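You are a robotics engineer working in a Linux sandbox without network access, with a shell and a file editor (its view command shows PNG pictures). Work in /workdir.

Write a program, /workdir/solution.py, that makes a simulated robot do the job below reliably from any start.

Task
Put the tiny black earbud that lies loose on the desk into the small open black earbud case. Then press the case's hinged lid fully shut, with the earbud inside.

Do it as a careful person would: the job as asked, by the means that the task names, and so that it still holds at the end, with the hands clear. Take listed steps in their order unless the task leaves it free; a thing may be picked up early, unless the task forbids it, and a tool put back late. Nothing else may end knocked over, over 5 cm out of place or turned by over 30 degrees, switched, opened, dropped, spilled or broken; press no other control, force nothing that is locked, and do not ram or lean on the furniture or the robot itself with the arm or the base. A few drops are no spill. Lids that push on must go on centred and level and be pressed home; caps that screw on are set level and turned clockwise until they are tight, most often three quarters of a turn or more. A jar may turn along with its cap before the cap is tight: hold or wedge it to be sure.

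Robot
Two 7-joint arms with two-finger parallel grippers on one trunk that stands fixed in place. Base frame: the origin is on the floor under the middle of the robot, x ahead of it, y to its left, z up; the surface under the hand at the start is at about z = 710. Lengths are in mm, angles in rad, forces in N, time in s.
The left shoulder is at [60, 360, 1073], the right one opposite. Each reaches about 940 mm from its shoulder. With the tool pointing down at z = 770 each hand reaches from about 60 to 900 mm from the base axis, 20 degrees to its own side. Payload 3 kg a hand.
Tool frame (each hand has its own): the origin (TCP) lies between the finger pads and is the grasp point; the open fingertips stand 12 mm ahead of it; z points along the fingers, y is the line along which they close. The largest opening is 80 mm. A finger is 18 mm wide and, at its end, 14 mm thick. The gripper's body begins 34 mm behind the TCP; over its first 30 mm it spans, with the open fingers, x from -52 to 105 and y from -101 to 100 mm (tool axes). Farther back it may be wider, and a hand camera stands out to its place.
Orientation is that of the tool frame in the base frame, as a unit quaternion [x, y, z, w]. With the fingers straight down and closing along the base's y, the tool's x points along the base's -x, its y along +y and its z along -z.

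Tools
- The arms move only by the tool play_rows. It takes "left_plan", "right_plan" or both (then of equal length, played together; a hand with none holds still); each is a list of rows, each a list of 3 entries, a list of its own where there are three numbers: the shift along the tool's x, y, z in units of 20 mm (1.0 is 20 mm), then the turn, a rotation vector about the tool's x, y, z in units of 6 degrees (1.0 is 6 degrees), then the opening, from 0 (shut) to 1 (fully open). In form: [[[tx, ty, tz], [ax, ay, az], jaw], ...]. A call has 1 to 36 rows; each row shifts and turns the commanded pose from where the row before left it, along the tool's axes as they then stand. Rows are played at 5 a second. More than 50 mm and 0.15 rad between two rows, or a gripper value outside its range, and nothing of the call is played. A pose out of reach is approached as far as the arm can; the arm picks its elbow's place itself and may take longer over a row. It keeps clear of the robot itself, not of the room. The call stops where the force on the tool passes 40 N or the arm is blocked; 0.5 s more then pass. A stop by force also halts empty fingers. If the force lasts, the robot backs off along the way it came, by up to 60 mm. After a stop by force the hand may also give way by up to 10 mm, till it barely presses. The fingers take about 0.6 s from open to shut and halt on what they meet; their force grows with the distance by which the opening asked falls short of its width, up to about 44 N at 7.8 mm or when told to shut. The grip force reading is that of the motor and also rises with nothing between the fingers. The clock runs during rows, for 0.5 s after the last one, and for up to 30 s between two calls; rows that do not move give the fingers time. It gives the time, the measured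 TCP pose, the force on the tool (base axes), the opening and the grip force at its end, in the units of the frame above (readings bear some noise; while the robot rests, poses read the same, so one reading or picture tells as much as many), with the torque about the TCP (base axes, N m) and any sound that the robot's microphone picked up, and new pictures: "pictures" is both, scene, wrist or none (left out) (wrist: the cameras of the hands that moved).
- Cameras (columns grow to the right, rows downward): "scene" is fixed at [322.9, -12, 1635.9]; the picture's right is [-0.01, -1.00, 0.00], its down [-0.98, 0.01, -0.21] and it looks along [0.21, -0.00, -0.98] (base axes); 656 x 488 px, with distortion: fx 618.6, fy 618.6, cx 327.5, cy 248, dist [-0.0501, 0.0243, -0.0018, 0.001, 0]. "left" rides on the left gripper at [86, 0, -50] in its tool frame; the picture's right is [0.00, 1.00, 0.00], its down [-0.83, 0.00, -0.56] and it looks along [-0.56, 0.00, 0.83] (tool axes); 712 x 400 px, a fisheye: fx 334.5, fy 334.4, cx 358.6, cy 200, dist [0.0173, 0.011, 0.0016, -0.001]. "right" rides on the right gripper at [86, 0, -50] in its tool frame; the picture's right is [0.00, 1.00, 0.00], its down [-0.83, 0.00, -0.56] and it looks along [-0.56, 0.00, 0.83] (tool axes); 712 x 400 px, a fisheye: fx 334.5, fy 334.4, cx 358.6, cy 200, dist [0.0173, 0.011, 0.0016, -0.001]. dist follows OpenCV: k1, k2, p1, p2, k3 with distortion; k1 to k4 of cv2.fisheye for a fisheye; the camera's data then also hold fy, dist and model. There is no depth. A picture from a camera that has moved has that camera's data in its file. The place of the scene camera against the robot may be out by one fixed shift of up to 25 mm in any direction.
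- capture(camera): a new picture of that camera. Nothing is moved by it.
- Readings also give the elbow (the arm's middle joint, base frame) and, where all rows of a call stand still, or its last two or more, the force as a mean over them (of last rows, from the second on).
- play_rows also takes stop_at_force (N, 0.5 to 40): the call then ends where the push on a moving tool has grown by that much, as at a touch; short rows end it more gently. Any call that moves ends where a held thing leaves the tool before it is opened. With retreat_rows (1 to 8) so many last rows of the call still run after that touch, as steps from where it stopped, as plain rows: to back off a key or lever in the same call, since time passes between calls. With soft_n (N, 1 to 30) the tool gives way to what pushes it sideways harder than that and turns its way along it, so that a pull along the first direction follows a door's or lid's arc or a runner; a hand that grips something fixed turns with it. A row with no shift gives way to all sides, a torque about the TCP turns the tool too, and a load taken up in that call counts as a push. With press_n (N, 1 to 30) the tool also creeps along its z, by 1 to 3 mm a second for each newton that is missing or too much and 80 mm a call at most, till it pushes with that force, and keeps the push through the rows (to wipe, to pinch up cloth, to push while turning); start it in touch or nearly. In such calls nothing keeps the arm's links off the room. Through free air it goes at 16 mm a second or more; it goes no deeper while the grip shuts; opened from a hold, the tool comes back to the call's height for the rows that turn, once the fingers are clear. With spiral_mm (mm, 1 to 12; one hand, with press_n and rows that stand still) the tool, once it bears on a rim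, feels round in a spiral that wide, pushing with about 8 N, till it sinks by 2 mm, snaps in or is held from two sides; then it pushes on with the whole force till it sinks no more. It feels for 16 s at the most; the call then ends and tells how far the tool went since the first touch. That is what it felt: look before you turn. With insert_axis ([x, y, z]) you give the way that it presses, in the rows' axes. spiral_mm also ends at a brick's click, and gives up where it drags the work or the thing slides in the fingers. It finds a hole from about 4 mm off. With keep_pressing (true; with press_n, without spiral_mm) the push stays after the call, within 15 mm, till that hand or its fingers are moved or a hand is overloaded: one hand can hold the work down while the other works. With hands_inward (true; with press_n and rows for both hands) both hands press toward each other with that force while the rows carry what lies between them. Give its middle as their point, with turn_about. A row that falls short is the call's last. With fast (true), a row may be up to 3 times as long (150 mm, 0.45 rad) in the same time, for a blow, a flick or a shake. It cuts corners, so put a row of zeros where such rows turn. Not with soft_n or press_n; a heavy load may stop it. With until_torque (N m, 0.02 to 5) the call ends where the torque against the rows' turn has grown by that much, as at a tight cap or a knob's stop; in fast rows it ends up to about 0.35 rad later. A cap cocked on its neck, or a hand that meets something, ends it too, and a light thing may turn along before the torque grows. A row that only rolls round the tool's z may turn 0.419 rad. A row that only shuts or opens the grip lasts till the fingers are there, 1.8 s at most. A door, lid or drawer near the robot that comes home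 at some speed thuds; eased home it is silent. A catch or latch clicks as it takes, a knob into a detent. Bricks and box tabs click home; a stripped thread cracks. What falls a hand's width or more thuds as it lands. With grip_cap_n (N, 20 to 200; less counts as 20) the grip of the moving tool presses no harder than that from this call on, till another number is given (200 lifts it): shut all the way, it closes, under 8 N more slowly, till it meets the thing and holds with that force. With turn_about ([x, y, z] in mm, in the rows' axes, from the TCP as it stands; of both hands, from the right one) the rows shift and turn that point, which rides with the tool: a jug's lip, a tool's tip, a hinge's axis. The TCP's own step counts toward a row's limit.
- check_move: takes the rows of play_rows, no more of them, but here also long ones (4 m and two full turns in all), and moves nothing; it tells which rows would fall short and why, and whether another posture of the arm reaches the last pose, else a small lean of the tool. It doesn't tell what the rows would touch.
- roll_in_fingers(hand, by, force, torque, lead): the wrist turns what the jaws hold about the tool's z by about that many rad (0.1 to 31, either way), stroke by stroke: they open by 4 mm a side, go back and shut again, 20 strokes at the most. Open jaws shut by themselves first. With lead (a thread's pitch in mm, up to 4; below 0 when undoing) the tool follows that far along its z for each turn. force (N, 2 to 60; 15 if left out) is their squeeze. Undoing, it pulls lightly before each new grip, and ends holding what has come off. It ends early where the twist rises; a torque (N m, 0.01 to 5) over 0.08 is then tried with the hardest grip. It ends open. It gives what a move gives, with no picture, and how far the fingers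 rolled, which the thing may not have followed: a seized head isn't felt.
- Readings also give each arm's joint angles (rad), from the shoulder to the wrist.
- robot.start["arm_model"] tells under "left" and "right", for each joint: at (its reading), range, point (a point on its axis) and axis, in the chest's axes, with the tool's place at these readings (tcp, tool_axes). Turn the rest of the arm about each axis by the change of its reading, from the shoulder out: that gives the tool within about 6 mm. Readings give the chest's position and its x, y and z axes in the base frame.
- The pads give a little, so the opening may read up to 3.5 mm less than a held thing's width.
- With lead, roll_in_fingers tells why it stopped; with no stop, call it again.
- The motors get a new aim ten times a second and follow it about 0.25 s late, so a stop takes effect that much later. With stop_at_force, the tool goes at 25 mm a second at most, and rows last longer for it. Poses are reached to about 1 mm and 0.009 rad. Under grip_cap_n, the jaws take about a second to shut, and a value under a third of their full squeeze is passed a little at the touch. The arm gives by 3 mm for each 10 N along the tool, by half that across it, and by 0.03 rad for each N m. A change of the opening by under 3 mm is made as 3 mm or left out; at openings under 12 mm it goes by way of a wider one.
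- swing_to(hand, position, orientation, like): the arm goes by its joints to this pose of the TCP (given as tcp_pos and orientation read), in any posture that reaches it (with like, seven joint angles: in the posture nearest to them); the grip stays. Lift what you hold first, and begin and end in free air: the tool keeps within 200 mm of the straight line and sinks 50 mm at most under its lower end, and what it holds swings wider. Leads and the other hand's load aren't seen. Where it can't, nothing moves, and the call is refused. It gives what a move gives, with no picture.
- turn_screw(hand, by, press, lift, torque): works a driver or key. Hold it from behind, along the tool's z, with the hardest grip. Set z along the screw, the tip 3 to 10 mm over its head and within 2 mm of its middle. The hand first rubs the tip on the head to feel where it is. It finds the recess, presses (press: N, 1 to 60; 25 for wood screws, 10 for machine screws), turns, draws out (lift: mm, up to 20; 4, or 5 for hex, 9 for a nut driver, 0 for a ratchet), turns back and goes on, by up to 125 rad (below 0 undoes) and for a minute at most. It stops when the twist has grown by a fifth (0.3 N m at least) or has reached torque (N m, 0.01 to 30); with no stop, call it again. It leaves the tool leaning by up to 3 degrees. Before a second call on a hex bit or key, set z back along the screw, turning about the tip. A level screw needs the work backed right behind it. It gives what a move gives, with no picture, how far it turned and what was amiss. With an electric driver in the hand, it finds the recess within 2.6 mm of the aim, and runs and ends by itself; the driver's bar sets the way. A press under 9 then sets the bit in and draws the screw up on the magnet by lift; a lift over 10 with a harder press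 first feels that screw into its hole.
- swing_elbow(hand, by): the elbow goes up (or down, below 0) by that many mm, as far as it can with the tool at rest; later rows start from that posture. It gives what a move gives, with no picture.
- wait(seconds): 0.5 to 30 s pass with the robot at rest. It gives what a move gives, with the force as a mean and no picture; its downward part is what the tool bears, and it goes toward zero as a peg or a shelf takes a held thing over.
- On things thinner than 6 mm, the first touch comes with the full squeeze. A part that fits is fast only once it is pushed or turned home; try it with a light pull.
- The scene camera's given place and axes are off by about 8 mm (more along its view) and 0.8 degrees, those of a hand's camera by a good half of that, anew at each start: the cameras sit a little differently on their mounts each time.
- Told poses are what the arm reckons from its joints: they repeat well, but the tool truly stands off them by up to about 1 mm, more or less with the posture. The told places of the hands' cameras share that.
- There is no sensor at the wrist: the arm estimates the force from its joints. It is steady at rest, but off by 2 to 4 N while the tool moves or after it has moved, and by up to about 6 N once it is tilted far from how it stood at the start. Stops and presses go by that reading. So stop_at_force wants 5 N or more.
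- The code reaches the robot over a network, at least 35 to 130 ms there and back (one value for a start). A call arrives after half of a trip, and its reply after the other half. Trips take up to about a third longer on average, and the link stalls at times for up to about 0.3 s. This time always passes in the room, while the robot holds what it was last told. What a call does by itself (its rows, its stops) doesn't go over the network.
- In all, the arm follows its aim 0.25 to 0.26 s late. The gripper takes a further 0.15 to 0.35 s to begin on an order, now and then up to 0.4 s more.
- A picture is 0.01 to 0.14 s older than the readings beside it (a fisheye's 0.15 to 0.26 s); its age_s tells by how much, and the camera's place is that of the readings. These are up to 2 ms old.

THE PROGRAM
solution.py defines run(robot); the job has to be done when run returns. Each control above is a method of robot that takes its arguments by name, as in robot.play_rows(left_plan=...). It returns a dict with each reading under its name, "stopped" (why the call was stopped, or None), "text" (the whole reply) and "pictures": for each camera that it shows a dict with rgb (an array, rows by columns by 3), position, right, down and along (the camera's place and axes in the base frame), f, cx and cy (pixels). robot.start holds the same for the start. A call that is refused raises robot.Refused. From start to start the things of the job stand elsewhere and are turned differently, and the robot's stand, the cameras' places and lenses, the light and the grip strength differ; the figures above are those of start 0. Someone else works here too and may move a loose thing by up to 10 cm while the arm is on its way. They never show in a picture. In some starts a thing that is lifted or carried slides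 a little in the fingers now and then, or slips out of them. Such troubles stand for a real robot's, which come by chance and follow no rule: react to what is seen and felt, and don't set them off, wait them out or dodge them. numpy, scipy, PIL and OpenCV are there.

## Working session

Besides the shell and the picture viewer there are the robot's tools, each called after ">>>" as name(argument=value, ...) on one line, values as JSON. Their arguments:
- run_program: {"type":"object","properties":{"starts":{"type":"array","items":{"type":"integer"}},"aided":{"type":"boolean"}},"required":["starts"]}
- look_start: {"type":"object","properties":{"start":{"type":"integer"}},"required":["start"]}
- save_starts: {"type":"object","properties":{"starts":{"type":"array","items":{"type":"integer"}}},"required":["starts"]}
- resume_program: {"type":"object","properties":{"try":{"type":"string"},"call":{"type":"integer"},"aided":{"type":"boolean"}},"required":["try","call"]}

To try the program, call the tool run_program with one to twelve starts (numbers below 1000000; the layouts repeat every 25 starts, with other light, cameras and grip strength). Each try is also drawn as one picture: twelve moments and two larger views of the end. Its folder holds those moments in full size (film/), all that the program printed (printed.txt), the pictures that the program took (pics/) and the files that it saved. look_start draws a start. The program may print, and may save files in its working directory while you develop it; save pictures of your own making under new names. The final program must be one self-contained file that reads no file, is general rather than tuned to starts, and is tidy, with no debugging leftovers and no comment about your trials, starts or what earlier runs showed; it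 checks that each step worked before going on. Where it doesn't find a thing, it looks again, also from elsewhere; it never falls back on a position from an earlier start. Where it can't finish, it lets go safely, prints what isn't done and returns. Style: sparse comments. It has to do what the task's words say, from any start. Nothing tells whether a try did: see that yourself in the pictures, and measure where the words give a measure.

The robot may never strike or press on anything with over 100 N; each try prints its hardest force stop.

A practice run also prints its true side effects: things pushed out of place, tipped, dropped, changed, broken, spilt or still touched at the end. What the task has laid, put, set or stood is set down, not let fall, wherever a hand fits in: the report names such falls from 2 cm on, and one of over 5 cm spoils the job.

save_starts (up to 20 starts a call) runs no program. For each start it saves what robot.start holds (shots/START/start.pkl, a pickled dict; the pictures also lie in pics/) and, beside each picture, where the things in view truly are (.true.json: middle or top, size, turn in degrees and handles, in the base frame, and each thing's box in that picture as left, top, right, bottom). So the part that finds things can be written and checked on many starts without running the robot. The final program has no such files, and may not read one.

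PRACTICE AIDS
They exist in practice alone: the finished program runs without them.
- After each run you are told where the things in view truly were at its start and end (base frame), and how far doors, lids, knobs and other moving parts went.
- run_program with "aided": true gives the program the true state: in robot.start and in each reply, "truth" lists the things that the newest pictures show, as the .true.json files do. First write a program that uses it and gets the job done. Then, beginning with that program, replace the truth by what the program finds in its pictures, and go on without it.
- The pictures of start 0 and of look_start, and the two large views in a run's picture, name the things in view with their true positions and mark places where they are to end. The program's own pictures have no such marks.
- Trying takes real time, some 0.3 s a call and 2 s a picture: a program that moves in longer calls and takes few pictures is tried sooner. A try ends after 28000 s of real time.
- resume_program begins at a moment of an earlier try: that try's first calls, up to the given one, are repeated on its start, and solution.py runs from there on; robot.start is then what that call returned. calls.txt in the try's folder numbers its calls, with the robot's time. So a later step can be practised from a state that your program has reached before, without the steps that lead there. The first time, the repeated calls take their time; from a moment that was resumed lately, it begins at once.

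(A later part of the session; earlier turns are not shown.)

View /workdir/dev_a.png

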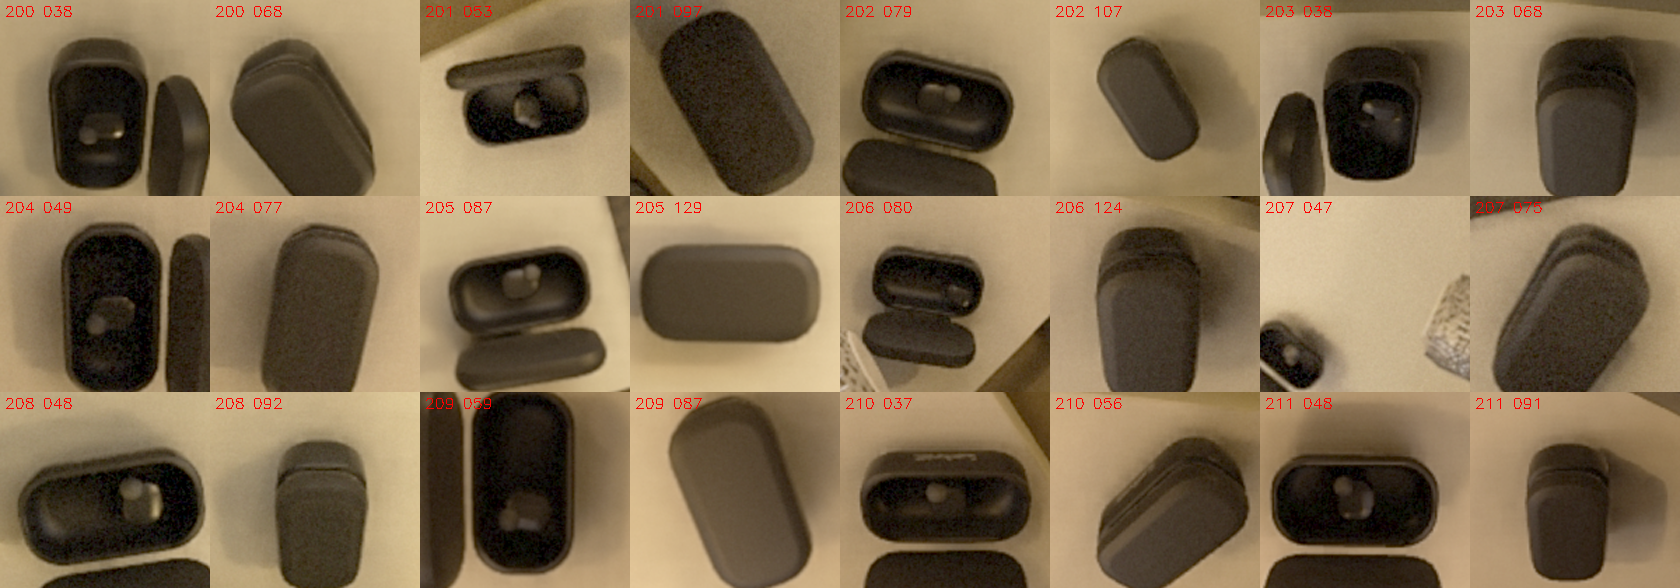

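>>> run_program(starts=[212,213,214,215,216,217,218,219,220,221,222,223])

```text
start 212: the program ran to its end; ended at 119 s after 55 calls; force stops 0; side effects: none; picture: runs/031_start212/film.png
truly, at the start (base frame, mm): earbud middle [407.0, -101.0, 716.0], turned -37.0 degrees; earbud case middle [514.0, -100.0, 720.0], turned -105.0 degrees; earbud case lid middle [540.0, -107.0, 747.0], turned to 100.0 degrees (shut 0.0, open 100.0); microphone mute button middle [521.0, 90.0, 893.0], slid to -0.0 (shut 0.0, open 2.0); microphone middle [514.0, 74.0, 860.0], turned to -0.0 degrees (shut -10.0, open 45.0); microphone forearm middle [606.0, 190.0, 884.0], turned to -0.0 degrees (shut -40.0, open 60.0); microphone arm middle [535.0, 196.0, 813.0], turned to 0.0 degrees (shut -50.0, open 15.0); e key middle [563.0, -410.0, 732.0], slid to -0.0 (shut 0.0, open 3.0); d key middle [544.0, -415.0, 731.0], slid to -0.0 (shut 0.0, open 3.0); s key middle [544.0, -396.0, 731.0], slid to -0.0 (shut 0.0, open 3.0); w key middle [563.0, -391.0, 732.0], slid to -0.0 (shut 0.0, open 3.0); r key middle [563.0, -429.0, 732.0], slid to -0.0 (shut 0.0, open 3.0); three key middle [582.0, -401.0, 733.0], slid to -0.0 (shut 0.0, open 3.0); f key middle [544.0, -434.0, 731.0], slid to -0.0 (shut 0.0, open 3.0); four key middle [582.0, -420.0, 733.0], slid to -0.0 (shut 0.0, open 3.0); x key middle [525.0, -405.0, 730.0], slid to -0.0 (shut 0.0, open 3.0)
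truly, at the end (base frame, mm): earbud middle [515.0, -101.0, 720.0], turned -24.0 degrees; earbud case middle [516.0, -100.0, 720.0], turned -105.0 degrees; earbud case lid middle [516.0, -100.0, 736.0], turned to -0.0 degrees (shut 0.0, open 100.0); aluminium wrist rest middle [443.0, -490.0, 722.0], turned -90.0 degrees; space key middle [506.0, -465.0, 729.0], slid to -0.0 (shut 0.0, open 3.0); left alt key middle [506.0, -393.0, 729.0], slid to -0.0 (shut 0.0, open 3.0); v key middle [525.0, -443.0, 730.0], slid to -0.0 (shut 0.0, open 3.0); c key middle [525.0, -424.0, 730.0], slid to -0.0 (shut 0.0, open 3.0); b key middle [525.0, -462.0, 730.0], slid to -0.0 (shut 0.0, open 3.0); sys key middle [506.0, -370.0, 729.0], slid to -0.0 (shut 0.0, open 3.0); x key middle [525.0, -405.0, 730.0], slid to -0.0 (shut 0.0, open 3.0); n key middle [525.0, -481.0, 730.0], slid to -0.0 (shut 0.0, open 3.0); z key middle [525.0, -386.0, 730.0], slid to -0.0 (shut 0.0, open 3.0); m key middle [525.0, -500.0, 730.0], slid to -0.0 (shut 0.0, open 3.0); left ctrl key middle [506.0, -346.0, 729.0], slid to -0.0 (shut 0.0, open 3.0); right alt key middle [506.0, -534.0, 729.0], slid to -0.0 (shut 0.0, open 3.0)
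truly, parts that move: earbud case lid turns from 0 (shut) to 100 (open) degrees: 100 at the start, -0 to 100 on the way, -0 at the end; microphone mute button slides from 0 (shut) to 2 (open) mm: -0 at the start, -0 to -0 on the way, -0 at the end; microphone turns from -10 (shut) to 45 (open) degrees: -0 at the start, -0 to -0 on the way, -0 at the end; microphone forearm turns from -40 (shut) to 60 (open) degrees: -0 at the start, -0 to -0 on the way, -0 at the end; microphone arm turns from -50 (shut) to 15 (open) degrees: 0 at the start, 0 to 0 on the way, 0 at the end; e key slides from 0 (shut) to 3 (open) mm: -0 at the start, -0 to -0 on the way, -0 at the end; d key slides from 0 (shut) to 3 (open) mm: -0 at the start, -0 to -0 on the way, -0 at the end; s key slides from 0 (shut) to 3 (open) mm: -0 at the start, -0 to -0 on the way, -0 at the end
Done: the earbud is in the case and the lid is shut.

start 213: the program ran to its end; ended at 120 s after 54 calls; force stops 0; side effects: none; picture: runs/031_start213/film.png
truly, at the start (base frame, mm): earbud middle [406.0, 137.0, 716.0], turned 91.0 degrees; earbud case middle [501.0, 40.0, 720.0], turned -47.0 degrees; earbud case lid middle [521.0, 59.0, 747.0], turned to 100.0 degrees (shut 0.0, open 100.0); microphone mute button middle [521.0, 191.0, 893.0], slid to -0.0 (shut 0.0, open 2.0); microphone forearm middle [606.0, 290.0, 884.0], turned to -0.0 degrees (shut -40.0, open 60.0); microphone middle [514.0, 174.0, 860.0], turned to -0.0 degrees (shut -10.0, open 45.0); microphone arm middle [535.0, 296.0, 813.0], turned to 0.0 degrees (shut -50.0, open 15.0); brown phone middle [757.0, -109.0, 828.0], turned 1.0 degrees; esc key middle [601.0, -243.0, 734.0], slid to -0.0 (shut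 0.0, open 3.0); tick key middle [582.0, -243.0, 733.0], slid to -0.0 (shut 0.0, open 3.0); function one key middle [601.0, -262.0, 734.0], slid to -0.0 (shut 0.0, open 3.0); tab key middle [563.0, -248.0, 732.0], slid to -0.0 (shut 0.0, open 3.0); one key middle [582.0, -262.0, 733.0], slid to -0.0 (shut 0.0, open 3.0); function two key middle [601.0, -281.0, 734.0], slid to -0.0 (shut 0.0, open 3.0); caps key middle [544.0, -251.0, 731.0], slid to -0.0 (shut 0.0, open 3.0); q key middle [563.0, -272.0, 732.0], slid to -0.0 (shut 0.0, open 3.0)
truly, at the end (base frame, mm): earbud middle [512.0, 52.0, 720.0], turned 140.0 degrees; earbud case middle [507.0, 46.0, 720.0], turned -40.0 degrees; earbud case lid middle [507.0, 46.0, 736.0], turned to -0.0 degrees (shut 0.0, open 100.0); microphone forearm middle [606.0, 290.0, 884.0], turned to -0.0 degrees (shut -40.0, open 60.0); microphone arm middle [535.0, 296.0, 813.0], turned to 0.0 degrees (shut -50.0, open 15.0); microphone mute button middle [521.0, 191.0, 893.0], slid to -0.0 (shut 0.0, open 2.0); aluminium wrist rest middle [443.0, -390.0, 722.0], turned -90.0 degrees; microphone middle [514.0, 174.0, 860.0], turned to -0.0 degrees (shut -10.0, open 45.0); right alt key middle [506.0, -433.0, 729.0], slid to -0.0 (shut 0.0, open 3.0); fn key middle [506.0, -452.0, 729.0], slid to -0.0 (shut 0.0, open 3.0); headset middle [600.0, 435.0, 801.0], turned -90.0 degrees; right ctrl key middle [506.0, -471.0, 729.0], slid to -0.0 (shut 0.0, open 3.0); left key middle [506.0, -490.0, 729.0], slid to -0.0 (shut 0.0, open 3.0); dot key middle [525.0, -438.0, 730.0], slid to -0.0 (shut 0.0, open 3.0); slash key middle [525.0, -457.0, 730.0], slid to -0.0 (shut 0.0, open 3.0); comma key middle [525.0, -419.0, 730.0],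 slid to -0.0 (shut 0.0, open 3.0)
truly, parts that move: earbud case lid turns from 0 (shut) to 100 (open) degrees: 100 at the start, -0 to 100 on the way, -0 at the end; microphone mute button slides from 0 (shut) to 2 (open) mm: -0 at the start, -0 to -0 on the way, -0 at the end; microphone forearm turns from -40 (shut) to 60 (open) degrees: -0 at the start, -0 to -0 on the way, -0 at the end; microphone turns from -10 (shut) to 45 (open) degrees: -0 at the start, -0 to -0 on the way, -0 at the end; microphone arm turns from -50 (shut) to 15 (open) degrees: 0 at the start, 0 to 0 on the way, 0 at the end; esc key slides from 0 (shut) to 3 (open) mm: -0 at the start, -0 to -0 on the way, -0 at the end; tick key slides from 0 (shut) to 3 (open) mm: -0 at the start, -0 to -0 on the way, -0 at the end; function one key slides from 0 (shut) to 3 (open) mm: -0 at the start, -0 to -0 on the way, -0 at the end
Done: the earbud is in the case and the lid is shut.

start 214: the program ran to its end; ended at 197 s after 85 calls; force stops 0; side effects: none; picture: runs/031_start214/film.png
truly, at the start (base frame, mm): earbud middle [202.0, -49.0, 716.0], turned -121.0 degrees; earbud case middle [415.0, -12.0, 720.0], turned -49.0 degrees; earbud case lid middle [436.0, 6.0, 747.0], turned to 100.0 degrees (shut 0.0, open 100.0); microphone forearm middle [406.0, 190.0, 884.0], turned to -0.0 degrees (shut -40.0, open 60.0); brown phone middle [557.0, -209.0, 828.0], turned 1.0 degrees; microphone mute button middle [321.0, 90.0, 893.0], slid to -0.0 (shut 0.0, open 2.0); small monitor middle [578.0, -468.0, 846.0], turned to -0.0 degrees (shut 0.0, open 20.0); wide monitor middle [695.0, -474.0, 1135.0], turned to 0.0 degrees (shut -5.0, open 5.0); lantern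 dial middle [722.0, 149.0, 848.0], turned to 120.0 degrees (shut 0.0, open 180.0); lantern handle middle [722.0, 149.0, 836.0], turned to 0.0 degrees (shut -80.0, open 80.0); microphone middle [314.0, 74.0, 860.0], turned to -0.0 degrees (shut -10.0, open 45.0); microphone arm middle [335.0, 196.0, 813.0], turned to 0.0 degrees (shut -50.0, open 15.0); steel tumbler middle [511.0, -44.0, 796.0], turned -90.0 degrees; esc key middle [401.0, -344.0, 734.0], slid to -0.0 (shut 0.0, open 3.0); function one key middle [401.0, -363.0, 734.0], slid to -0.0 (shut 0.0, open 3.0); function two key middle [401.0, -382.0, 734.0], slid to -0.0 (shut 0.0, open 3.0)
truly, at the end (base frame, mm): earbud case middle [417.0, -10.0, 720.0], turned -48.0 degrees; earbud case lid middle [417.0, -10.0, 736.0], turned to -0.0 degrees (shut 0.0, open 100.0); small monitor middle [578.0, -468.0, 846.0], turned to -0.0 degrees (shut 0.0, open 20.0); wide monitor middle [695.0, -474.0, 1135.0], turned to 0.0 degrees (shut -5.0, open 5.0); microphone forearm middle [406.0, 190.0, 884.0], turned to -0.0 degrees (shut -40.0, open 60.0); headset middle [400.0, 335.0, 801.0], turned -90.0 degrees; function five key middle [401.0, -439.0, 734.0], slid to -0.0 (shut 0.0, open 3.0); function six key middle [401.0, -458.0, 734.0], slid to -0.0 (shut 0.0, open 3.0); function four key middle [401.0, -420.0, 734.0], slid to -0.0 (shut 0.0, open 3.0); five key middle [382.0, -439.0, 733.0], slid to -0.0 (shut 0.0, open 3.0); six key middle [382.0, -458.0, 733.0], slid to -0.0 (shut 0.0, open 3.0); four key middle [382.0, -420.0, 733.0], slid to -0.0 (shut 0.0, open 3.0); function seven key middle [401.0, -477.0, 734.0], slid to -0.0 (shut 0.0, open 3.0); function three key middle [401.0, -401.0, 734.0],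 slid to -0.0 (shut 0.0, open 3.0); t key middle [363.0, -448.0, 732.0], slid to -0.0 (shut 0.0, open 3.0); r key middle [363.0, -429.0, 732.0], slid to -0.0 (shut 0.0, open 3.0)
truly, parts that move: earbud case lid turns from 0 (shut) to 100 (open) degrees: 100 at the start, -0 to 100 on the way, -0 at the end; microphone forearm turns from -40 (shut) to 60 (open) degrees: -0 at the start, -0 to -0 on the way, -0 at the end; microphone mute button slides from 0 (shut) to 2 (open) mm: -0 at the start, -0 to -0 on the way, -0 at the end; small monitor turns from 0 (shut) to 20 (open) degrees: -0 at the start, -0 to -0 on the way, -0 at the end; wide monitor turns from -5 (shut) to 5 (open) degrees: 0 at the start, 0 to 0 on the way, 0 at the end; lantern dial turns from 0 (shut) to 180 (open) degrees: 120 at the start, 120 to 120 on the way, 120 at the end; lantern handle turns from -80 (shut) to 80 (open) degrees: 0 at the start, 0 to 0 on the way, 0 at the end; microphone turns from -10 (shut) to 45 (open) degrees: -0 at the start, -0 to -0 on the way, -0 at the end
Trying again: the earbud is not seen where it was.
Done: the earbud is in the case and the lid is shut.

start 215: the program ran to its end; ended at 151 s after 71 calls; force stops 0; side effects: none; picture: runs/031_start215/film.png
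truly, at the start (base frame, mm): earbud middle [460.0, -63.0, 716.0], turned -88.0 degrees; earbud case middle [365.0, -83.0, 720.0], turned -168.0 degrees; earbud case lid middle [371.0, -110.0, 747.0], turned to 100.0 degrees (shut 0.0, open 100.0); microphone forearm middle [556.0, 140.0, 884.0], turned to -0.0 degrees (shut -40.0, open 60.0); microphone mute button middle [471.0, 40.0, 893.0], slid to -0.0 (shut 0.0, open 2.0); microphone middle [464.0, 24.0, 860.0], turned to -0.0 degrees (shut -10.0, open 45.0); microphone arm middle [485.0, 146.0, 813.0], turned to 0.0 degrees (shut -50.0, open 15.0); two key middle [532.0, -432.0, 733.0], slid to -0.0 (shut 0.0, open 3.0); three key middle [532.0, -451.0, 733.0], slid to -0.0 (shut 0.0, open 3.0); w key middle [513.0, -441.0, 732.0], slid to -0.0 (shut 0.0, open 3.0); function two key middle [551.0, -432.0, 734.0], slid to -0.0 (shut 0.0, open 3.0); q key middle [513.0, -422.0, 732.0], slid to -0.0 (shut 0.0, open 3.0); one key middle [532.0, -413.0, 733.0], slid to -0.0 (shut 0.0, open 3.0); function three key middle [551.0, -451.0, 734.0], slid to -0.0 (shut 0.0, open 3.0); e key middle [513.0, -460.0, 732.0], slid to -0.0 (shut 0.0, open 3.0); function one key middle [551.0, -413.0, 734.0], slid to -0.0 (shut 0.0, open 3.0)
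truly, at the end (base frame, mm): earbud case middle [365.0, -95.0, 720.0], turned -167.0 degrees; earbud case lid middle [365.0, -95.0, 736.0], turned to -0.0 degrees (shut 0.0, open 100.0); left alt key middle [456.0, -443.0, 729.0], slid to -0.0 (shut 0.0, open 3.0); sys key middle [456.0, -420.0, 729.0], slid to -0.0 (shut 0.0, open 3.0); left ctrl key middle [456.0, -396.0, 729.0], slid to -0.0 (shut 0.0, open 3.0); z key middle [475.0, -436.0, 730.0], slid to -0.0 (shut 0.0, open 3.0); x key middle [475.0, -455.0, 730.0], slid to -0.0 (shut 0.0, open 3.0); left shift key middle [475.0, -405.0, 730.0], slid to -0.0 (shut 0.0, open 3.0); c key middle [475.0, -474.0, 730.0], slid to -0.0 (shut 0.0, open 3.0); v key middle [475.0, -493.0, 730.0], slid to -0.0 (shut 0.0, open 3.0); s key middle [494.0, -446.0, 731.0], slid to -0.0 (shut 0.0, open 3.0); a key middle [494.0, -427.0, 731.0], slid to -0.0 (shut 0.0, open 3.0); space key middle [456.0, -515.0, 729.0], slid to -0.0 (shut 0.0, open 3.0); d key middle [494.0, -465.0, 731.0], slid to -0.0 (shut 0.0, open 3.0); caps key middle [494.0, -401.0, 731.0], slid to -0.0 (shut 0.0, open 3.0); f key middle [494.0, -484.0, 731.0], slid to -0.0 (shut 0.0, open 3.0)
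truly, parts that move: earbud case lid turns from 0 (shut) to 100 (open) degrees: 100 at the start, -0 to 100 on the way, -0 at the end; microphone forearm turns from -40 (shut) to 60 (open) degrees: -0 at the start, -0 to -0 on the way, -0 at the end; microphone mute button slides from 0 (shut) to 2 (open) mm: -0 at the start, -0 to -0 on the way, -0 at the end; microphone turns from -10 (shut) to 45 (open) degrees: -0 at the start, -0 to -0 on the way, -0 at the end; microphone arm turns from -50 (shut) to 15 (open) degrees: 0 at the start, 0 to 0 on the way, 0 at the end; two key slides from 0 (shut) to 3 (open) mm: -0 at the start, -0 to -0 on the way, -0 at the end; three key slides from 0 (shut) to 3 (open) mm: -0 at the start, -0 to -0 on the way, -0 at the end; w key slides from 0 (shut) to 3 (open) mm: -0 at the start, -0 to -0 on the way, -0 at the end
Trying again: the finger did not meet the lid.
Done: the earbud is in the case and the lid is shut.

start 216: the program ran to its end; ended at 369 s after 110 calls; force stops 0; side effects: earbud case was pushed out of place; picture: runs/031_start216/film.png
truly, at the start (base frame, mm): earbud middle [690.0, -16.0, 716.0], turned 174.0 degrees; earbud case middle [628.0, 112.0, 720.0], turned -113.0 degrees; earbud case lid middle [653.0, 101.0, 747.0], turned to 100.0 degrees (shut 0.0, open 100.0); microphone arm middle [685.0, 246.0, 813.0], turned to 0.0 degrees (shut -50.0, open 15.0); microphone mute button middle [671.0, 140.0, 893.0], slid to -0.0 (shut 0.0, open 2.0); microphone middle [664.0, 124.0, 860.0], turned to -0.0 degrees (shut -10.0, open 45.0); microphone forearm middle [756.0, 240.0, 884.0], turned to -0.0 degrees (shut -40.0, open 60.0); brown phone middle [907.0, -159.0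, 828.0], turned 1.0 degrees; left ctrl key middle [656.0, -296.0, 729.0], slid to -0.0 (shut 0.0, open 3.0); tab key middle [713.0, -298.0, 732.0], slid to -0.0 (shut 0.0, open 3.0); caps key middle [694.0, -301.0, 731.0], slid to -0.0 (shut 0.0, open 3.0); tick key middle [732.0, -294.0, 733.0], slid to -0.0 (shut 0.0, open 3.0); left shift key middle [675.0, -306.0, 730.0], slid to -0.0 (shut 0.0, open 3.0); esc key middle [751.0, -294.0, 734.0], slid to -0.0 (shut 0.0, open 3.0); one key middle [732.0, -313.0, 733.0], slid to -0.0 (shut 0.0, open 3.0); sys key middle [656.0, -320.0, 729.0], slid to -0.0 (shut 0.0, open 3.0)
truly, at the end (base frame, mm): earbud middle [662.0, 25.0, 720.0], turned 3.0 degrees; earbud case middle [656.0, 25.0, 720.0], turned -87.0 degrees; earbud case lid middle [656.0, 25.0, 736.0], turned to -0.0 degrees (shut 0.0, open 100.0); aluminium wrist rest middle [593.0, -440.0, 722.0], turned -90.0 degrees; microphone arm middle [685.0, 248.0, 813.0], turned to 1.5 degrees (shut -50.0, open 15.0); space key middle [656.0, -415.0, 729.0], slid to -0.0 (shut 0.0, open 3.0); right alt key middle [656.0, -484.0, 729.0], slid to -0.0 (shut 0.0, open 3.0); fn key middle [656.0, -503.0, 729.0], slid to -0.0 (shut 0.0, open 3.0); right ctrl key middle [656.0, -522.0, 729.0], slid to -0.0 (shut 0.0, open 3.0)
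truly, parts that move: earbud case lid turns from 0 (shut) to 100 (open) degrees: 100 at the start, -0 to 100 on the way, -0 at the end; microphone arm turns from -50 (shut) to 15 (open) degrees: 0 at the start, 0 to 1.5 on the way, 1.5 at the end; microphone mute button slides from 0 (shut) to 2 (open) mm: -0 at the start, -0 to -0 on the way, -0 at the end; microphone turns from -10 (shut) to 45 (open) degrees: -0 at the start, -2.4 to -0 on the way, -2.4 at the end; microphone forearm turns from -40 (shut) to 60 (open) degrees: -0 at the start, -0 to 1.1 on the way, 1.1 at the end; left ctrl key slides from 0 (shut) to 3 (open) mm: -0 at the start, -0 to -0 on the way, -0 at the end; tab key slides from 0 (shut) to 3 (open) mm: -0 at the start, -0 to -0 on the way, -0 at the end; caps key slides from 0 (shut) to 3 (open) mm: -0 at the start, -0 to -0 on the way, -0 at the end
Trying again: the case is not seen where it was.
Trying again: the arm stopped: stopped in row 3 (right hand): the force on the tool changed by as much as was asked; the commanded pose now lies on the row's line, as far along as the tool got.
Trying again: no safe way to put the case back.
Trying again: no safe way to put the case back.
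Trying again: no safe way to put the case back.
Trying again: no safe way to put the case back.
Not done: the case is out of its place.

start 217: the program ran to its end; ended at 191 s after 80 calls; force stops 0; side effects: none; picture: runs/031_start217/film.png
truly, at the start (base frame, mm): earbud middle [309.0, 120.0, 716.0], turned -55.0 degrees; earbud case middle [398.0, -37.0, 720.0], turned 104.0 degrees; earbud case lid middle [371.0, -44.0, 747.0], turned to 100.0 degrees (shut 0.0, open 100.0); microphone forearm middle [456.0, 240.0, 884.0], turned to -0.0 degrees (shut -40.0, open 60.0); brown phone middle [607.0, -159.0, 828.0], turned 1.0 degrees; microphone arm middle [385.0, 246.0, 813.0], turned to 0.0 degrees (shut -50.0, open 15.0); microphone mute button middle [371.0, 140.0, 893.0], slid to -0.0 (shut 0.0, open 2.0); headset middle [450.0, 385.0, 801.0], turned -90.0 degrees; steel tumbler middle [561.0, 6.0, 796.0], turned -90.0 degrees; lantern dial middle [772.0, 199.0, 848.0], turned to 120.0 degrees (shut 0.0, open 180.0); esc key middle [451.0, -294.0, 734.0], slid to -0.0 (shut 0.0, open 3.0); lantern handle middle [772.0, 199.0, 836.0], turned to 0.0 degrees (shut -80.0, open 80.0); tick key middle [432.0, -294.0, 733.0], slid to -0.0 (shut 0.0, open 3.0); function one key middle [451.0, -313.0, 734.0], slid to -0.0 (shut 0.0, open 3.0); one key middle [432.0, -313.0, 733.0], slid to -0.0 (shut 0.0, open 3.0); microphone middle [364.0, 124.0, 860.0], turned to -0.0 degrees (shut -10.0, open 45.0)
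truly, at the end (base frame, mm): earbud case middle [388.0, -40.0, 720.0], turned 95.0 degrees; earbud case lid middle [388.0, -40.0, 736.0], turned to -0.0 degrees (shut 0.0, open 100.0); j key middle [394.0, -441.0, 731.0], slid to -0.0 (shut 0.0, open 3.0); u key middle [413.0, -436.0, 732.0], slid to -0.0 (shut 0.0, open 3.0); h key middle [394.0, -422.0, 731.0], slid to -0.0 (shut 0.0, open 3.0); k key middle [394.0, -460.0, 731.0], slid to -0.0 (shut 0.0, open 3.0); i key middle [413.0, -455.0, 732.0], slid to -0.0 (shut 0.0, open 3.0); n key middle [375.0, -431.0, 730.0], slid to -0.0 (shut 0.0, open 3.0); m key middle [375.0, -450.0, 730.0], slid to -0.0 (shut 0.0, open 3.0); y key middle [413.0, -417.0, 732.0], slid to -0.0 (shut 0.0, open 3.0); b key middle [375.0, -412.0, 730.0], slid to -0.0 (shut 0.0, open 3.0); eight key middle [432.0, -446.0, 733.0], slid to -0.0 (shut 0.0, open 3.0); comma key middle [375.0, -469.0, 730.0], slid to -0.0 (shut 0.0, open 3.0); g key middle [394.0, -403.0, 731.0], slid to -0.0 (shut 0.0, open 3.0); o key middle [413.0, -474.0, 732.0], slid to -0.0 (shut 0.0, open 3.0); seven key middle [432.0, -427.0, 733.0], slid to -0.0 (shut 0.0, open 3.0)
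truly, parts that move: earbud case lid turns from 0 (shut) to 100 (open) degrees: 100 at the start, -0 to 100 on the way, -0 at the end; microphone forearm turns from -40 (shut) to 60 (open) degrees: -0 at the start, -0 to -0 on the way, -0 at the end; microphone arm turns from -50 (shut) to 15 (open) degrees: 0 at the start, 0 to 0 on the way, 0 at the end; microphone mute button slides from 0 (shut) to 2 (open) mm: -0 at the start, -0 to -0 on the way, -0 at the end; lantern dial turns from 0 (shut) to 180 (open) degrees: 120 at the start, 120 to 120 on the way, 120 at the end; esc key slides from 0 (shut) to 3 (open) mm: -0 at the start, -0 to -0 on the way, -0 at the end; lantern handle turns from -80 (shut) to 80 (open) degrees: 0 at the start, 0 to 0 on the way, 0 at the end; tick key slides from 0 (shut) to 3 (open) mm: -0 at the start, -0 to -0 on the way, -0 at the end
Done: the earbud is in the case and the lid is shut.

start 218: the program ran to its end; ended at 267 s after 101 calls; force stops 0; side effects: none; picture: runs/031_start218/film.png
truly, at the start (base frame, mm): earbud middle [646.0, 55.0, 716.0], turned -61.0 degrees; earbud case middle [485.0, 155.0, 720.0], turned 156.0 degrees; earbud case lid middle [474.0, 130.0, 747.0], turned to 100.0 degrees (shut 0.0, open 100.0); microphone arm middle [585.0, 296.0, 813.0], turned to 0.0 degrees (shut -50.0, open 15.0); microphone forearm middle [656.0, 290.0, 884.0], turned to -0.0 degrees (shut -40.0, open 60.0); headset middle [650.0, 435.0, 801.0], turned -90.0 degrees; microphone mute button middle [571.0, 191.0, 893.0], slid to -0.0 (shut 0.0, open 2.0); microphone middle [564.0, 174.0, 860.0], turned to -0.0 degrees (shut -10.0, open 45.0); brown phone middle [807.0, -109.0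, 828.0], turned 1.0 degrees; steel tumbler middle [761.0, 56.0, 796.0], turned -90.0 degrees; esc key middle [651.0, -243.0, 734.0], slid to -0.0 (shut 0.0, open 3.0); tick key middle [632.0, -243.0, 733.0], slid to -0.0 (shut 0.0, open 3.0); tab key middle [613.0, -248.0, 732.0], slid to -0.0 (shut 0.0, open 3.0); caps key middle [594.0, -251.0, 731.0], slid to -0.0 (shut 0.0, open 3.0); function one key middle [651.0, -262.0, 734.0], slid to -0.0 (shut 0.0, open 3.0); one key middle [632.0, -262.0, 733.0], slid to -0.0 (shut 0.0, open 3.0)
truly, at the end (base frame, mm): earbud middle [491.0, 130.0, 720.0], turned -104.0 degrees; earbud case middle [491.0, 129.0, 720.0], turned 166.0 degrees; earbud case lid middle [491.0, 129.0, 736.0], turned to -0.0 degrees (shut 0.0, open 100.0); microphone arm middle [585.0, 296.0, 813.0], turned to 0.0 degrees (shut -50.0, open 15.0); microphone mute button middle [571.0, 191.0, 893.0], slid to -0.0 (shut 0.0, open 2.0); microphone forearm middle [656.0, 290.0, 884.0], turned to -0.0 degrees (shut -40.0, open 60.0); aluminium wrist rest middle [493.0, -390.0, 722.0], turned -90.0 degrees; microphone middle [564.0, 174.0, 860.0], turned to -0.0 degrees (shut -10.0, open 45.0); right alt key middle [556.0, -433.0, 729.0], slid to -0.0 (shut 0.0, open 3.0); fn key middle [556.0, -452.0, 729.0], slid to -0.0 (shut 0.0, open 3.0); right ctrl key middle [556.0, -471.0, 729.0], slid to -0.0 (shut 0.0, open 3.0); left key middle [556.0, -490.0, 729.0], slid to -0.0 (shut 0.0, open 3.0); down key middle [556.0, -509.0, 729.0], slid to -0.0 (shut 0.0, open 3.0); space key middle [556.0, -365.0, 729.0], slid to -0.0 (shut 0.0, open 3.0); dot key middle [575.0, -438.0, 730.0], slid to -0.0 (shut 0.0, open 3.0); slash key middle [575.0,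 -457.0, 730.0], slid to -0.0 (shut 0.0, open 3.0)
truly, parts that move: earbud case lid turns from 0 (shut) to 100 (open) degrees: 100 at the start, -0 to 100 on the way, -0 at the end; microphone arm turns from -50 (shut) to 15 (open) degrees: 0 at the start, 0 to 0 on the way, 0 at the end; microphone forearm turns from -40 (shut) to 60 (open) degrees: -0 at the start, -0 to -0 on the way, -0 at the end; microphone mute button slides from 0 (shut) to 2 (open) mm: -0 at the start, -0 to -0 on the way, -0 at the end; microphone turns from -10 (shut) to 45 (open) degrees: -0 at the start, -0 to -0 on the way, -0 at the end; esc key slides from 0 (shut) to 3 (open) mm: -0 at the start, -0 to -0 on the way, -0 at the end; tick key slides from 0 (shut) to 3 (open) mm: -0 at the start, -0 to -0 on the way, -0 at the end; tab key slides from 0 (shut) to 3 (open) mm: -0 at the start, -0 to -0 on the way, -0 at the end
Done: the earbud is in the case and the lid is shut.

start 219: the program ran to its end; ended at 143 s after 55 calls; force stops 0; side effects: none; picture: runs/031_start219/film.png
truly, at the start (base frame, mm): earbud middle [363.0, 107.0, 716.0], turned -58.0 degrees; earbud case middle [448.0, 143.0, 720.0], turned 89.0 degrees; earbud case lid middle [421.0, 144.0, 747.0], turned to 100.0 degrees (shut 0.0, open 100.0); brown phone middle [607.0, -59.0, 828.0], turned 1.0 degrees; microphone forearm middle [456.0, 340.0, 884.0], turned to -0.0 degrees (shut -40.0, open 60.0); microphone mute button middle [371.0, 241.0, 893.0], slid to -0.0 (shut 0.0, open 2.0); microphone arm middle [385.0, 346.0, 813.0], turned to 0.0 degrees (shut -50.0, open 15.0); esc key middle [451.0, -193.0, 734.0], slid to -0.0 (shut 0.0, open 3.0); tick key middle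 [432.0, -193.0, 733.0], slid to -0.0 (shut 0.0, open 3.0); function one key middle [451.0, -212.0, 734.0], slid to -0.0 (shut 0.0, open 3.0); small monitor middle [628.0, -318.0, 846.0], turned to -0.0 degrees (shut 0.0, open 20.0); microphone middle [364.0, 224.0, 860.0], turned to -0.0 degrees (shut -10.0, open 45.0); one key middle [432.0, -212.0, 733.0], slid to -0.0 (shut 0.0, open 3.0); function two key middle [451.0, -231.0, 734.0], slid to -0.0 (shut 0.0, open 3.0); steel tumbler middle [561.0, 106.0, 796.0], turned -90.0 degrees; tab key middle [413.0, -198.0, 732.0], slid to -0.0 (shut 0.0, open 3.0)
truly, at the end (base frame, mm): earbud case middle [437.0, 143.0, 720.0], turned 78.0 degrees; earbud case lid middle [437.0, 143.0, 736.0], turned to -0.0 degrees (shut 0.0, open 100.0); microphone forearm middle [456.0, 340.0, 884.0], turned to -0.0 degrees (shut -40.0, open 60.0); microphone mute button middle [371.0, 241.0, 893.0], slid to -0.0 (shut 0.0, open 2.0); microphone arm middle [385.0, 346.0, 813.0], turned to 0.0 degrees (shut -50.0, open 15.0); microphone middle [364.0, 224.0, 860.0], turned to -0.0 degrees (shut -10.0, open 45.0); headset middle [450.0, 485.0, 801.0], turned -90.0 degrees; del key middle [451.0, -478.0, 739.0], slid to -0.0 (shut 0.0, open 3.0); close bracket key middle [413.0, -431.0, 732.0], slid to -0.0 (shut 0.0, open 3.0); backslash key middle [413.0, -455.0, 732.0], slid to -0.0 (shut 0.0, open 3.0); enter key middle [394.0, -448.0, 731.0], slid to -0.0 (shut 0.0, open 3.0); back key middle [432.0, -450.0, 733.0], slid to -0.0 (shut 0.0, open 3.0); quote key middle [394.0, -417.0, 731.0], slid to -0.0 (shut 0.0, open 3.0); open bracket key middle [413.0, -412.0, 732.0], slid to -0.0 (shut 0.0, open 3.0); equals key middle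 [432.0, -421.0, 733.0], slid to -0.0 (shut 0.0, open 3.0); right shift key middle [375.0, -433.0, 730.0], slid to -0.0 (shut 0.0, open 3.0)
truly, parts that move: earbud case lid turns from 0 (shut) to 100 (open) degrees: 100 at the start, -0 to 100 on the way, -0 at the end; microphone forearm turns from -40 (shut) to 60 (open) degrees: -0 at the start, -0 to -0 on the way, -0 at the end; microphone mute button slides from 0 (shut) to 2 (open) mm: -0 at the start, -0 to -0 on the way, -0 at the end; microphone arm turns from -50 (shut) to 15 (open) degrees: 0 at the start, 0 to 0 on the way, 0 at the end; esc key slides from 0 (shut) to 3 (open) mm: -0 at the start, -0 to -0 on the way, -0 at the end; tick key slides from 0 (shut) to 3 (open) mm: -0 at the start, -0 to -0 on the way, -0 at the end; function one key slides from 0 (shut) to 3 (open) mm: -0 at the start, -0 to -0 on the way, -0 at the end; small monitor turns from 0 (shut) to 20 (open) degrees: -0 at the start, -0 to -0 on the way, -0 at the end
Done: the earbud is in the case and the lid is shut.

start 220: the program ran to its end; ended at 152 s after 64 calls; force stops 0; side effects: none; picture: runs/031_start220/film.png
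truly, at the start (base frame, mm): earbud middle [456.0, 52.0, 716.0], turned 159.0 degrees; earbud case middle [498.0, 127.0, 720.0], turned 175.0 degrees; earbud case lid middle [496.0, 100.0, 747.0], turned to 100.0 degrees (shut 0.0, open 100.0); microphone mute button middle [571.0, 190.0, 893.0], slid to -0.0 (shut 0.0, open 2.0); microphone middle [564.0, 174.0, 860.0], turned to -0.0 degrees (shut -10.0, open 45.0); microphone arm middle [585.0, 296.0, 813.0], turned to 0.0 degrees (shut -50.0, open 15.0); microphone forearm middle [656.0, 290.0, 884.0], turned to -0.0 degrees (shut -40.0, open 60.0); headset middle [650.0, 435.0, 801.0], turned -90.0 degrees; left ctrl key middle [556.0, -246.0, 729.0], slid to -0.0 (shut 0.0, open 3.0); left shift key middle [575.0, -255.0, 730.0], slid to -0.0 (shut 0.0, open 3.0); caps key middle [594.0, -251.0, 731.0], slid to -0.0 (shut 0.0, open 3.0); sys key middle [556.0, -270.0, 729.0], slid to -0.0 (shut 0.0, open 3.0); steel tumbler middle [761.0, 56.0, 796.0], turned -90.0 degrees; tab key middle [613.0, -248.0, 732.0], slid to -0.0 (shut 0.0, open 3.0); tick key middle [632.0, -244.0, 733.0], slid to -0.0 (shut 0.0, open 3.0); brown phone middle [807.0, -109.0, 828.0], turned 1.0 degrees
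truly, at the end (base frame, mm): earbud middle [483.0, 82.0, 720.0], turned -164.0 degrees; earbud case middle [490.0, 92.0, 720.0], turned -163.0 degrees; earbud case lid middle [490.0, 92.0, 736.0], turned to -0.0 degrees (shut 0.0, open 100.0); microphone arm middle [585.0, 296.0, 813.0], turned to 0.0 degrees (shut -50.0, open 15.0); microphone mute button middle [571.0, 190.0, 893.0], slid to -0.0 (shut 0.0, open 2.0); microphone forearm middle [656.0, 290.0, 884.0], turned to -0.0 degrees (shut -40.0, open 60.0); aluminium wrist rest middle [493.0, -390.0, 722.0], turned -90.0 degrees; microphone middle [564.0, 174.0, 860.0], turned to -0.0 degrees (shut -10.0, open 45.0); right alt key middle [556.0, -434.0, 729.0], slid to -0.0 (shut 0.0, open 3.0); fn key middle [556.0, -453.0, 729.0], slid to -0.0 (shut 0.0, open 3.0); right ctrl key middle [556.0, -472.0, 729.0], slid to -0.0 (shut 0.0, open 3.0); left key middle [556.0, -491.0, 729.0], slid to -0.0 (shut 0.0, open 3.0); down key middle [556.0, -510.0, 729.0], slid to -0.0 (shut 0.0, open 3.0); space key middle [556.0, -365.0, 729.0], slid to -0.0 (shut 0.0, open 3.0); dot key middle [575.0, -438.0, 730.0], slid to -0.0 (shut 0.0, open 3.0); slash key middle [575.0, -457.0, 730.0], slid to -0.0 (shut 0.0, open 3.0)
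truly, parts that move: earbud case lid turns from 0 (shut) to 100 (open) degrees: 100 at the start, -0 to 100 on the way, -0 at the end; microphone mute button slides from 0 (shut) to 2 (open) mm: -0 at the start, -0 to -0 on the way, -0 at the end; microphone turns from -10 (shut) to 45 (open) degrees: -0 at the start, -0 to -0 on the way, -0 at the end; microphone arm turns from -50 (shut) to 15 (open) degrees: 0 at the start, 0 to 0 on the way, 0 at the end; microphone forearm turns from -40 (shut) to 60 (open) degrees: -0 at the start, -0 to -0 on the way, -0 at the end; left ctrl key slides from 0 (shut) to 3 (open) mm: -0 at the start, -0 to -0 on the way, -0 at the end; left shift key slides from 0 (shut) to 3 (open) mm: -0 at the start, -0 to -0 on the way, -0 at the end; caps key slides from 0 (shut) to 3 (open) mm: -0 at the start, -0 to -0 on the way, -0 at the end
Done: the earbud is in the case and the lid is shut.

start 221: the program ran to its end; ended at 180 s after 73 calls; force stops 0; side effects: none; picture: runs/031_start221/film.png
truly, at the start (base frame, mm): earbud middle [363.0, -70.0, 716.0], turned 152.0 degrees; earbud case middle [487.0, 107.0, 720.0], turned -45.0 degrees; earbud case lid middle [506.0, 126.0, 747.0], turned to 100.0 degrees (shut 0.0, open 100.0); brown phone middle [607.0, -159.0, 828.0], turned 1.0 degrees; microphone forearm middle [456.0, 240.0, 884.0], turned to -0.0 degrees (shut -40.0, open 60.0); small monitor middle [628.0, -418.0, 846.0], turned to -0.0 degrees (shut 0.0, open 20.0); microphone arm middle [385.0, 246.0, 813.0], turned to 0.0 degrees (shut -50.0, open 15.0); lantern dial middle [772.0, 199.0, 848.0], turned to 120.0 degrees (shut 0.0, open 180.0); esc key middle [451.0, -294.0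, 734.0], slid to -0.0 (shut 0.0, open 3.0); microphone mute button middle [371.0, 140.0, 893.0], slid to -0.0 (shut 0.0, open 2.0); steel tumbler middle [561.0, 6.0, 796.0], turned -90.0 degrees; lantern handle middle [772.0, 199.0, 836.0], turned to 0.0 degrees (shut -80.0, open 80.0); function one key middle [451.0, -313.0, 734.0], slid to -0.0 (shut 0.0, open 3.0); headset middle [450.0, 385.0, 801.0], turned -90.0 degrees; tick key middle [432.0, -294.0, 733.0], slid to -0.0 (shut 0.0, open 3.0); function two key middle [451.0, -332.0, 734.0], slid to -0.0 (shut 0.0, open 3.0)
truly, at the end (base frame, mm): earbud middle [479.0, 109.0, 720.0], turned -78.0 degrees; earbud case middle [488.0, 102.0, 720.0], turned -58.0 degrees; earbud case lid middle [488.0, 102.0, 736.0], turned to -0.0 degrees (shut 0.0, open 100.0); microphone forearm middle [456.0, 240.0, 884.0], turned to -0.0 degrees (shut -40.0, open 60.0); headset middle [450.0, 385.0, 801.0], turned -90.0 degrees; microphone arm middle [385.0, 246.0, 813.0], turned to 0.0 degrees (shut -50.0, open 15.0); small monitor middle [628.0, -418.0, 846.0], turned to -0.0 degrees (shut 0.0, open 20.0); u key middle [413.0, -436.0, 732.0], slid to -0.0 (shut 0.0, open 3.0); j key middle [394.0, -441.0, 731.0], slid to -0.0 (shut 0.0, open 3.0); i key middle [413.0, -455.0, 732.0], slid to -0.0 (shut 0.0, open 3.0); h key middle [394.0, -422.0, 731.0], slid to -0.0 (shut 0.0, open 3.0); y key middle [413.0, -417.0, 732.0], slid to -0.0 (shut 0.0, open 3.0); k key middle [394.0, -460.0, 731.0], slid to -0.0 (shut 0.0, open 3.0); eight key middle [432.0, -446.0, 733.0], slid to -0.0 (shut 0.0, open 3.0); seven key middle [432.0, -427.0, 733.0], slid to -0.0 (shut 0.0, open 3.0); nine key middle [432.0, -465.0, 733.0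], slid to -0.0 (shut 0.0, open 3.0)
truly, parts that move: earbud case lid turns from 0 (shut) to 100 (open) degrees: 100 at the start, -0 to 100 on the way, -0 at the end; microphone forearm turns from -40 (shut) to 60 (open) degrees: -0 at the start, -0 to -0 on the way, -0 at the end; small monitor turns from 0 (shut) to 20 (open) degrees: -0 at the start, -0 to -0 on the way, -0 at the end; microphone arm turns from -50 (shut) to 15 (open) degrees: 0 at the start, 0 to 0 on the way, 0 at the end; lantern dial turns from 0 (shut) to 180 (open) degrees: 120 at the start, 120 to 120 on the way, 120 at the end; esc key slides from 0 (shut) to 3 (open) mm: -0 at the start, -0 to -0 on the way, -0 at the end; microphone mute button slides from 0 (shut) to 2 (open) mm: -0 at the start, -0 to -0 on the way, -0 at the end; lantern handle turns from -80 (shut) to 80 (open) degrees: 0 at the start, 0 to 0 on the way, 0 at the end
Done: the earbud is in the case and the lid is shut.

start 222: the program ran to its end; ended at 189 s after 77 calls; force stops 0; side effects: none; picture: runs/031_start222/film.png
truly, at the start (base frame, mm): earbud middle [625.0, 5.0, 716.0], turned -54.0 degrees; earbud case middle [470.0, 111.0, 720.0], turned -79.0 degrees; earbud case lid middle [497.0, 116.0, 747.0], turned to 100.0 degrees (shut 0.0, open 100.0); microphone forearm middle [606.0, 290.0, 884.0], turned to -0.0 degrees (shut -40.0, open 60.0); microphone mute button middle [521.0, 191.0, 893.0], slid to -0.0 (shut 0.0, open 2.0); microphone arm middle [535.0, 296.0, 813.0], turned to 0.0 degrees (shut -50.0, open 15.0); brown phone middle [757.0, -109.0, 828.0], turned 1.0 degrees; microphone middle [514.0, 174.0, 860.0], turned to -0.0 degrees (shut -10.0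, open 45.0); headset middle [600.0, 435.0, 801.0], turned -90.0 degrees; steel tumbler middle [711.0, 56.0, 796.0], turned -90.0 degrees; small monitor middle [778.0, -368.0, 846.0], turned to -0.0 degrees (shut 0.0, open 20.0); esc key middle [601.0, -243.0, 734.0], slid to -0.0 (shut 0.0, open 3.0); tick key middle [582.0, -243.0, 733.0], slid to -0.0 (shut 0.0, open 3.0); function one key middle [601.0, -262.0, 734.0], slid to -0.0 (shut 0.0, open 3.0); one key middle [582.0, -262.0, 733.0], slid to -0.0 (shut 0.0, open 3.0); tab key middle [563.0, -248.0, 732.0], slid to -0.0 (shut 0.0, open 3.0)
truly, at the end (base frame, mm): earbud middle [456.0, 85.0, 720.0], turned -78.0 degrees; earbud case middle [449.0, 85.0, 720.0], turned -78.0 degrees; earbud case lid middle [449.0, 85.0, 736.0], turned to -0.0 degrees (shut 0.0, open 100.0); microphone forearm middle [606.0, 290.0, 884.0], turned to -0.0 degrees (shut -40.0, open 60.0); microphone arm middle [535.0, 296.0, 813.0], turned to 0.0 degrees (shut -50.0, open 15.0); microphone mute button middle [521.0, 191.0, 893.0], slid to -0.0 (shut 0.0, open 2.0); aluminium wrist rest middle [443.0, -390.0, 722.0], turned -90.0 degrees; microphone middle [514.0, 174.0, 860.0], turned to -0.0 degrees (shut -10.0, open 45.0); right alt key middle [506.0, -433.0, 729.0], slid to -0.0 (shut 0.0, open 3.0); fn key middle [506.0, -452.0, 729.0], slid to -0.0 (shut 0.0, open 3.0); headset middle [600.0, 435.0, 801.0], turned -90.0 degrees; right ctrl key middle [506.0, -471.0, 729.0], slid to -0.0 (shut 0.0, open 3.0); left key middle [506.0, -490.0, 729.0], slid to -0.0 (shut 0.0, open 3.0); dot key middle [525.0, -438.0, 730.0], slid to -0.0 (shut 0.0, open 3.0); slash key middle [525.0, -457.0, 730.0], slid to -0.0 (shut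 0.0, open 3.0); comma key middle [525.0, -419.0, 730.0], slid to -0.0 (shut 0.0, open 3.0)
truly, parts that move: earbud case lid turns from 0 (shut) to 100 (open) degrees: 100 at the start, -0 to 100 on the way, -0 at the end; microphone forearm turns from -40 (shut) to 60 (open) degrees: -0 at the start, -0 to -0 on the way, -0 at the end; microphone mute button slides from 0 (shut) to 2 (open) mm: -0 at the start, -0 to -0 on the way, -0 at the end; microphone arm turns from -50 (shut) to 15 (open) degrees: 0 at the start, 0 to 0 on the way, 0 at the end; microphone turns from -10 (shut) to 45 (open) degrees: -0 at the start, -0 to -0 on the way, -0 at the end; small monitor turns from 0 (shut) to 20 (open) degrees: -0 at the start, -0 to -0 on the way, -0 at the end; esc key slides from 0 (shut) to 3 (open) mm: -0 at the start, -0 to -0 on the way, -0 at the end; tick key slides from 0 (shut) to 3 (open) mm: -0 at the start, -0 to -0 on the way, -0 at the end
Done: the earbud is in the case and the lid is shut.

start 223: the program ran to its end; ended at 138 s after 55 calls; force stops 0; side effects: none; picture: runs/031_start223/film.png
truly, at the start (base frame, mm): earbud middle [582.0, 105.0, 716.0], turned -162.0 degrees; earbud case middle [503.0, 17.0, 720.0], turned -82.0 degrees; earbud case lid middle [530.0, 21.0, 747.0], turned to 100.0 degrees (shut 0.0, open 100.0); microphone mute button middle [571.0, 141.0, 893.0], slid to -0.0 (shut 0.0, open 2.0); microphone forearm middle [656.0, 240.0, 884.0], turned to -0.0 degrees (shut -40.0, open 60.0); microphone middle [564.0, 124.0, 860.0], turned to -0.0 degrees (shut -10.0, open 45.0); microphone arm middle [585.0, 246.0, 813.0], turned to 0.0 degrees (shut -50.0, open 15.0); brown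 phone middle [807.0, -159.0, 828.0], turned 1.0 degrees; left ctrl key middle [556.0, -296.0, 729.0], slid to -0.0 (shut 0.0, open 3.0); caps key middle [594.0, -301.0, 731.0], slid to -0.0 (shut 0.0, open 3.0); tab key middle [613.0, -298.0, 732.0], slid to -0.0 (shut 0.0, open 3.0); tick key middle [632.0, -293.0, 733.0], slid to -0.0 (shut 0.0, open 3.0); left shift key middle [575.0, -305.0, 730.0], slid to -0.0 (shut 0.0, open 3.0); esc key middle [651.0, -293.0, 734.0], slid to -0.0 (shut 0.0, open 3.0); one key middle [632.0, -312.0, 733.0], slid to -0.0 (shut 0.0, open 3.0); sys key middle [556.0, -320.0, 729.0], slid to -0.0 (shut 0.0, open 3.0)
truly, at the end (base frame, mm): earbud middle [519.0, 20.0, 720.0], turned 10.0 degrees; earbud case middle [513.0, 19.0, 720.0], turned -80.0 degrees; earbud case lid middle [513.0, 19.0, 736.0], turned to -0.0 degrees (shut 0.0, open 100.0); aluminium wrist rest middle [493.0, -440.0, 722.0], turned -90.0 degrees; microphone arm middle [585.0, 246.0, 813.0], turned to 0.0 degrees (shut -50.0, open 15.0); microphone forearm middle [656.0, 240.0, 884.0], turned to -0.0 degrees (shut -40.0, open 60.0); space key middle [556.0, -415.0, 729.0], slid to -0.0 (shut 0.0, open 3.0); right alt key middle [556.0, -483.0, 729.0], slid to -0.0 (shut 0.0, open 3.0); fn key middle [556.0, -502.0, 729.0], slid to -0.0 (shut 0.0, open 3.0); n key middle [575.0, -431.0, 730.0], slid to -0.0 (shut 0.0, open 3.0); m key middle [575.0, -450.0, 730.0], slid to -0.0 (shut 0.0, open 3.0); microphone mute button middle [571.0, 141.0, 893.0], slid to -0.0 (shut 0.0, open 2.0); right ctrl key middle [556.0, -521.0, 729.0], slid to -0.0 (shut 0.0, open 3.0); b key middle [575.0, -412.0, 730.0], slid to -0.0 (shut 0.0, open 3.0); comma key middle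 [575.0, -469.0, 730.0], slid to -0.0 (shut 0.0, open 3.0); v key middle [575.0, -393.0, 730.0], slid to -0.0 (shut 0.0, open 3.0)
truly, parts that move: earbud case lid turns from 0 (shut) to 100 (open) degrees: 100 at the start, -0 to 100 on the way, -0 at the end; microphone mute button slides from 0 (shut) to 2 (open) mm: -0 at the start, -0 to -0 on the way, -0 at the end; microphone forearm turns from -40 (shut) to 60 (open) degrees: -0 at the start, -0 to -0 on the way, -0 at the end; microphone turns from -10 (shut) to 45 (open) degrees: -0 at the start, -0 to -0 on the way, -0 at the end; microphone arm turns from -50 (shut) to 15 (open) degrees: 0 at the start, 0 to 0 on the way, 0 at the end; left ctrl key slides from 0 (shut) to 3 (open) mm: -0 at the start, -0 to -0 on the way, -0 at the end; caps key slides from 0 (shut) to 3 (open) mm: -0 at the start, -0 to -0 on the way, -0 at the end; tab key slides from 0 (shut) to 3 (open) mm: -0 at the start, -0 to -0 on the way, -0 at the end
Done: the earbud is in the case and the lid is shut.
```

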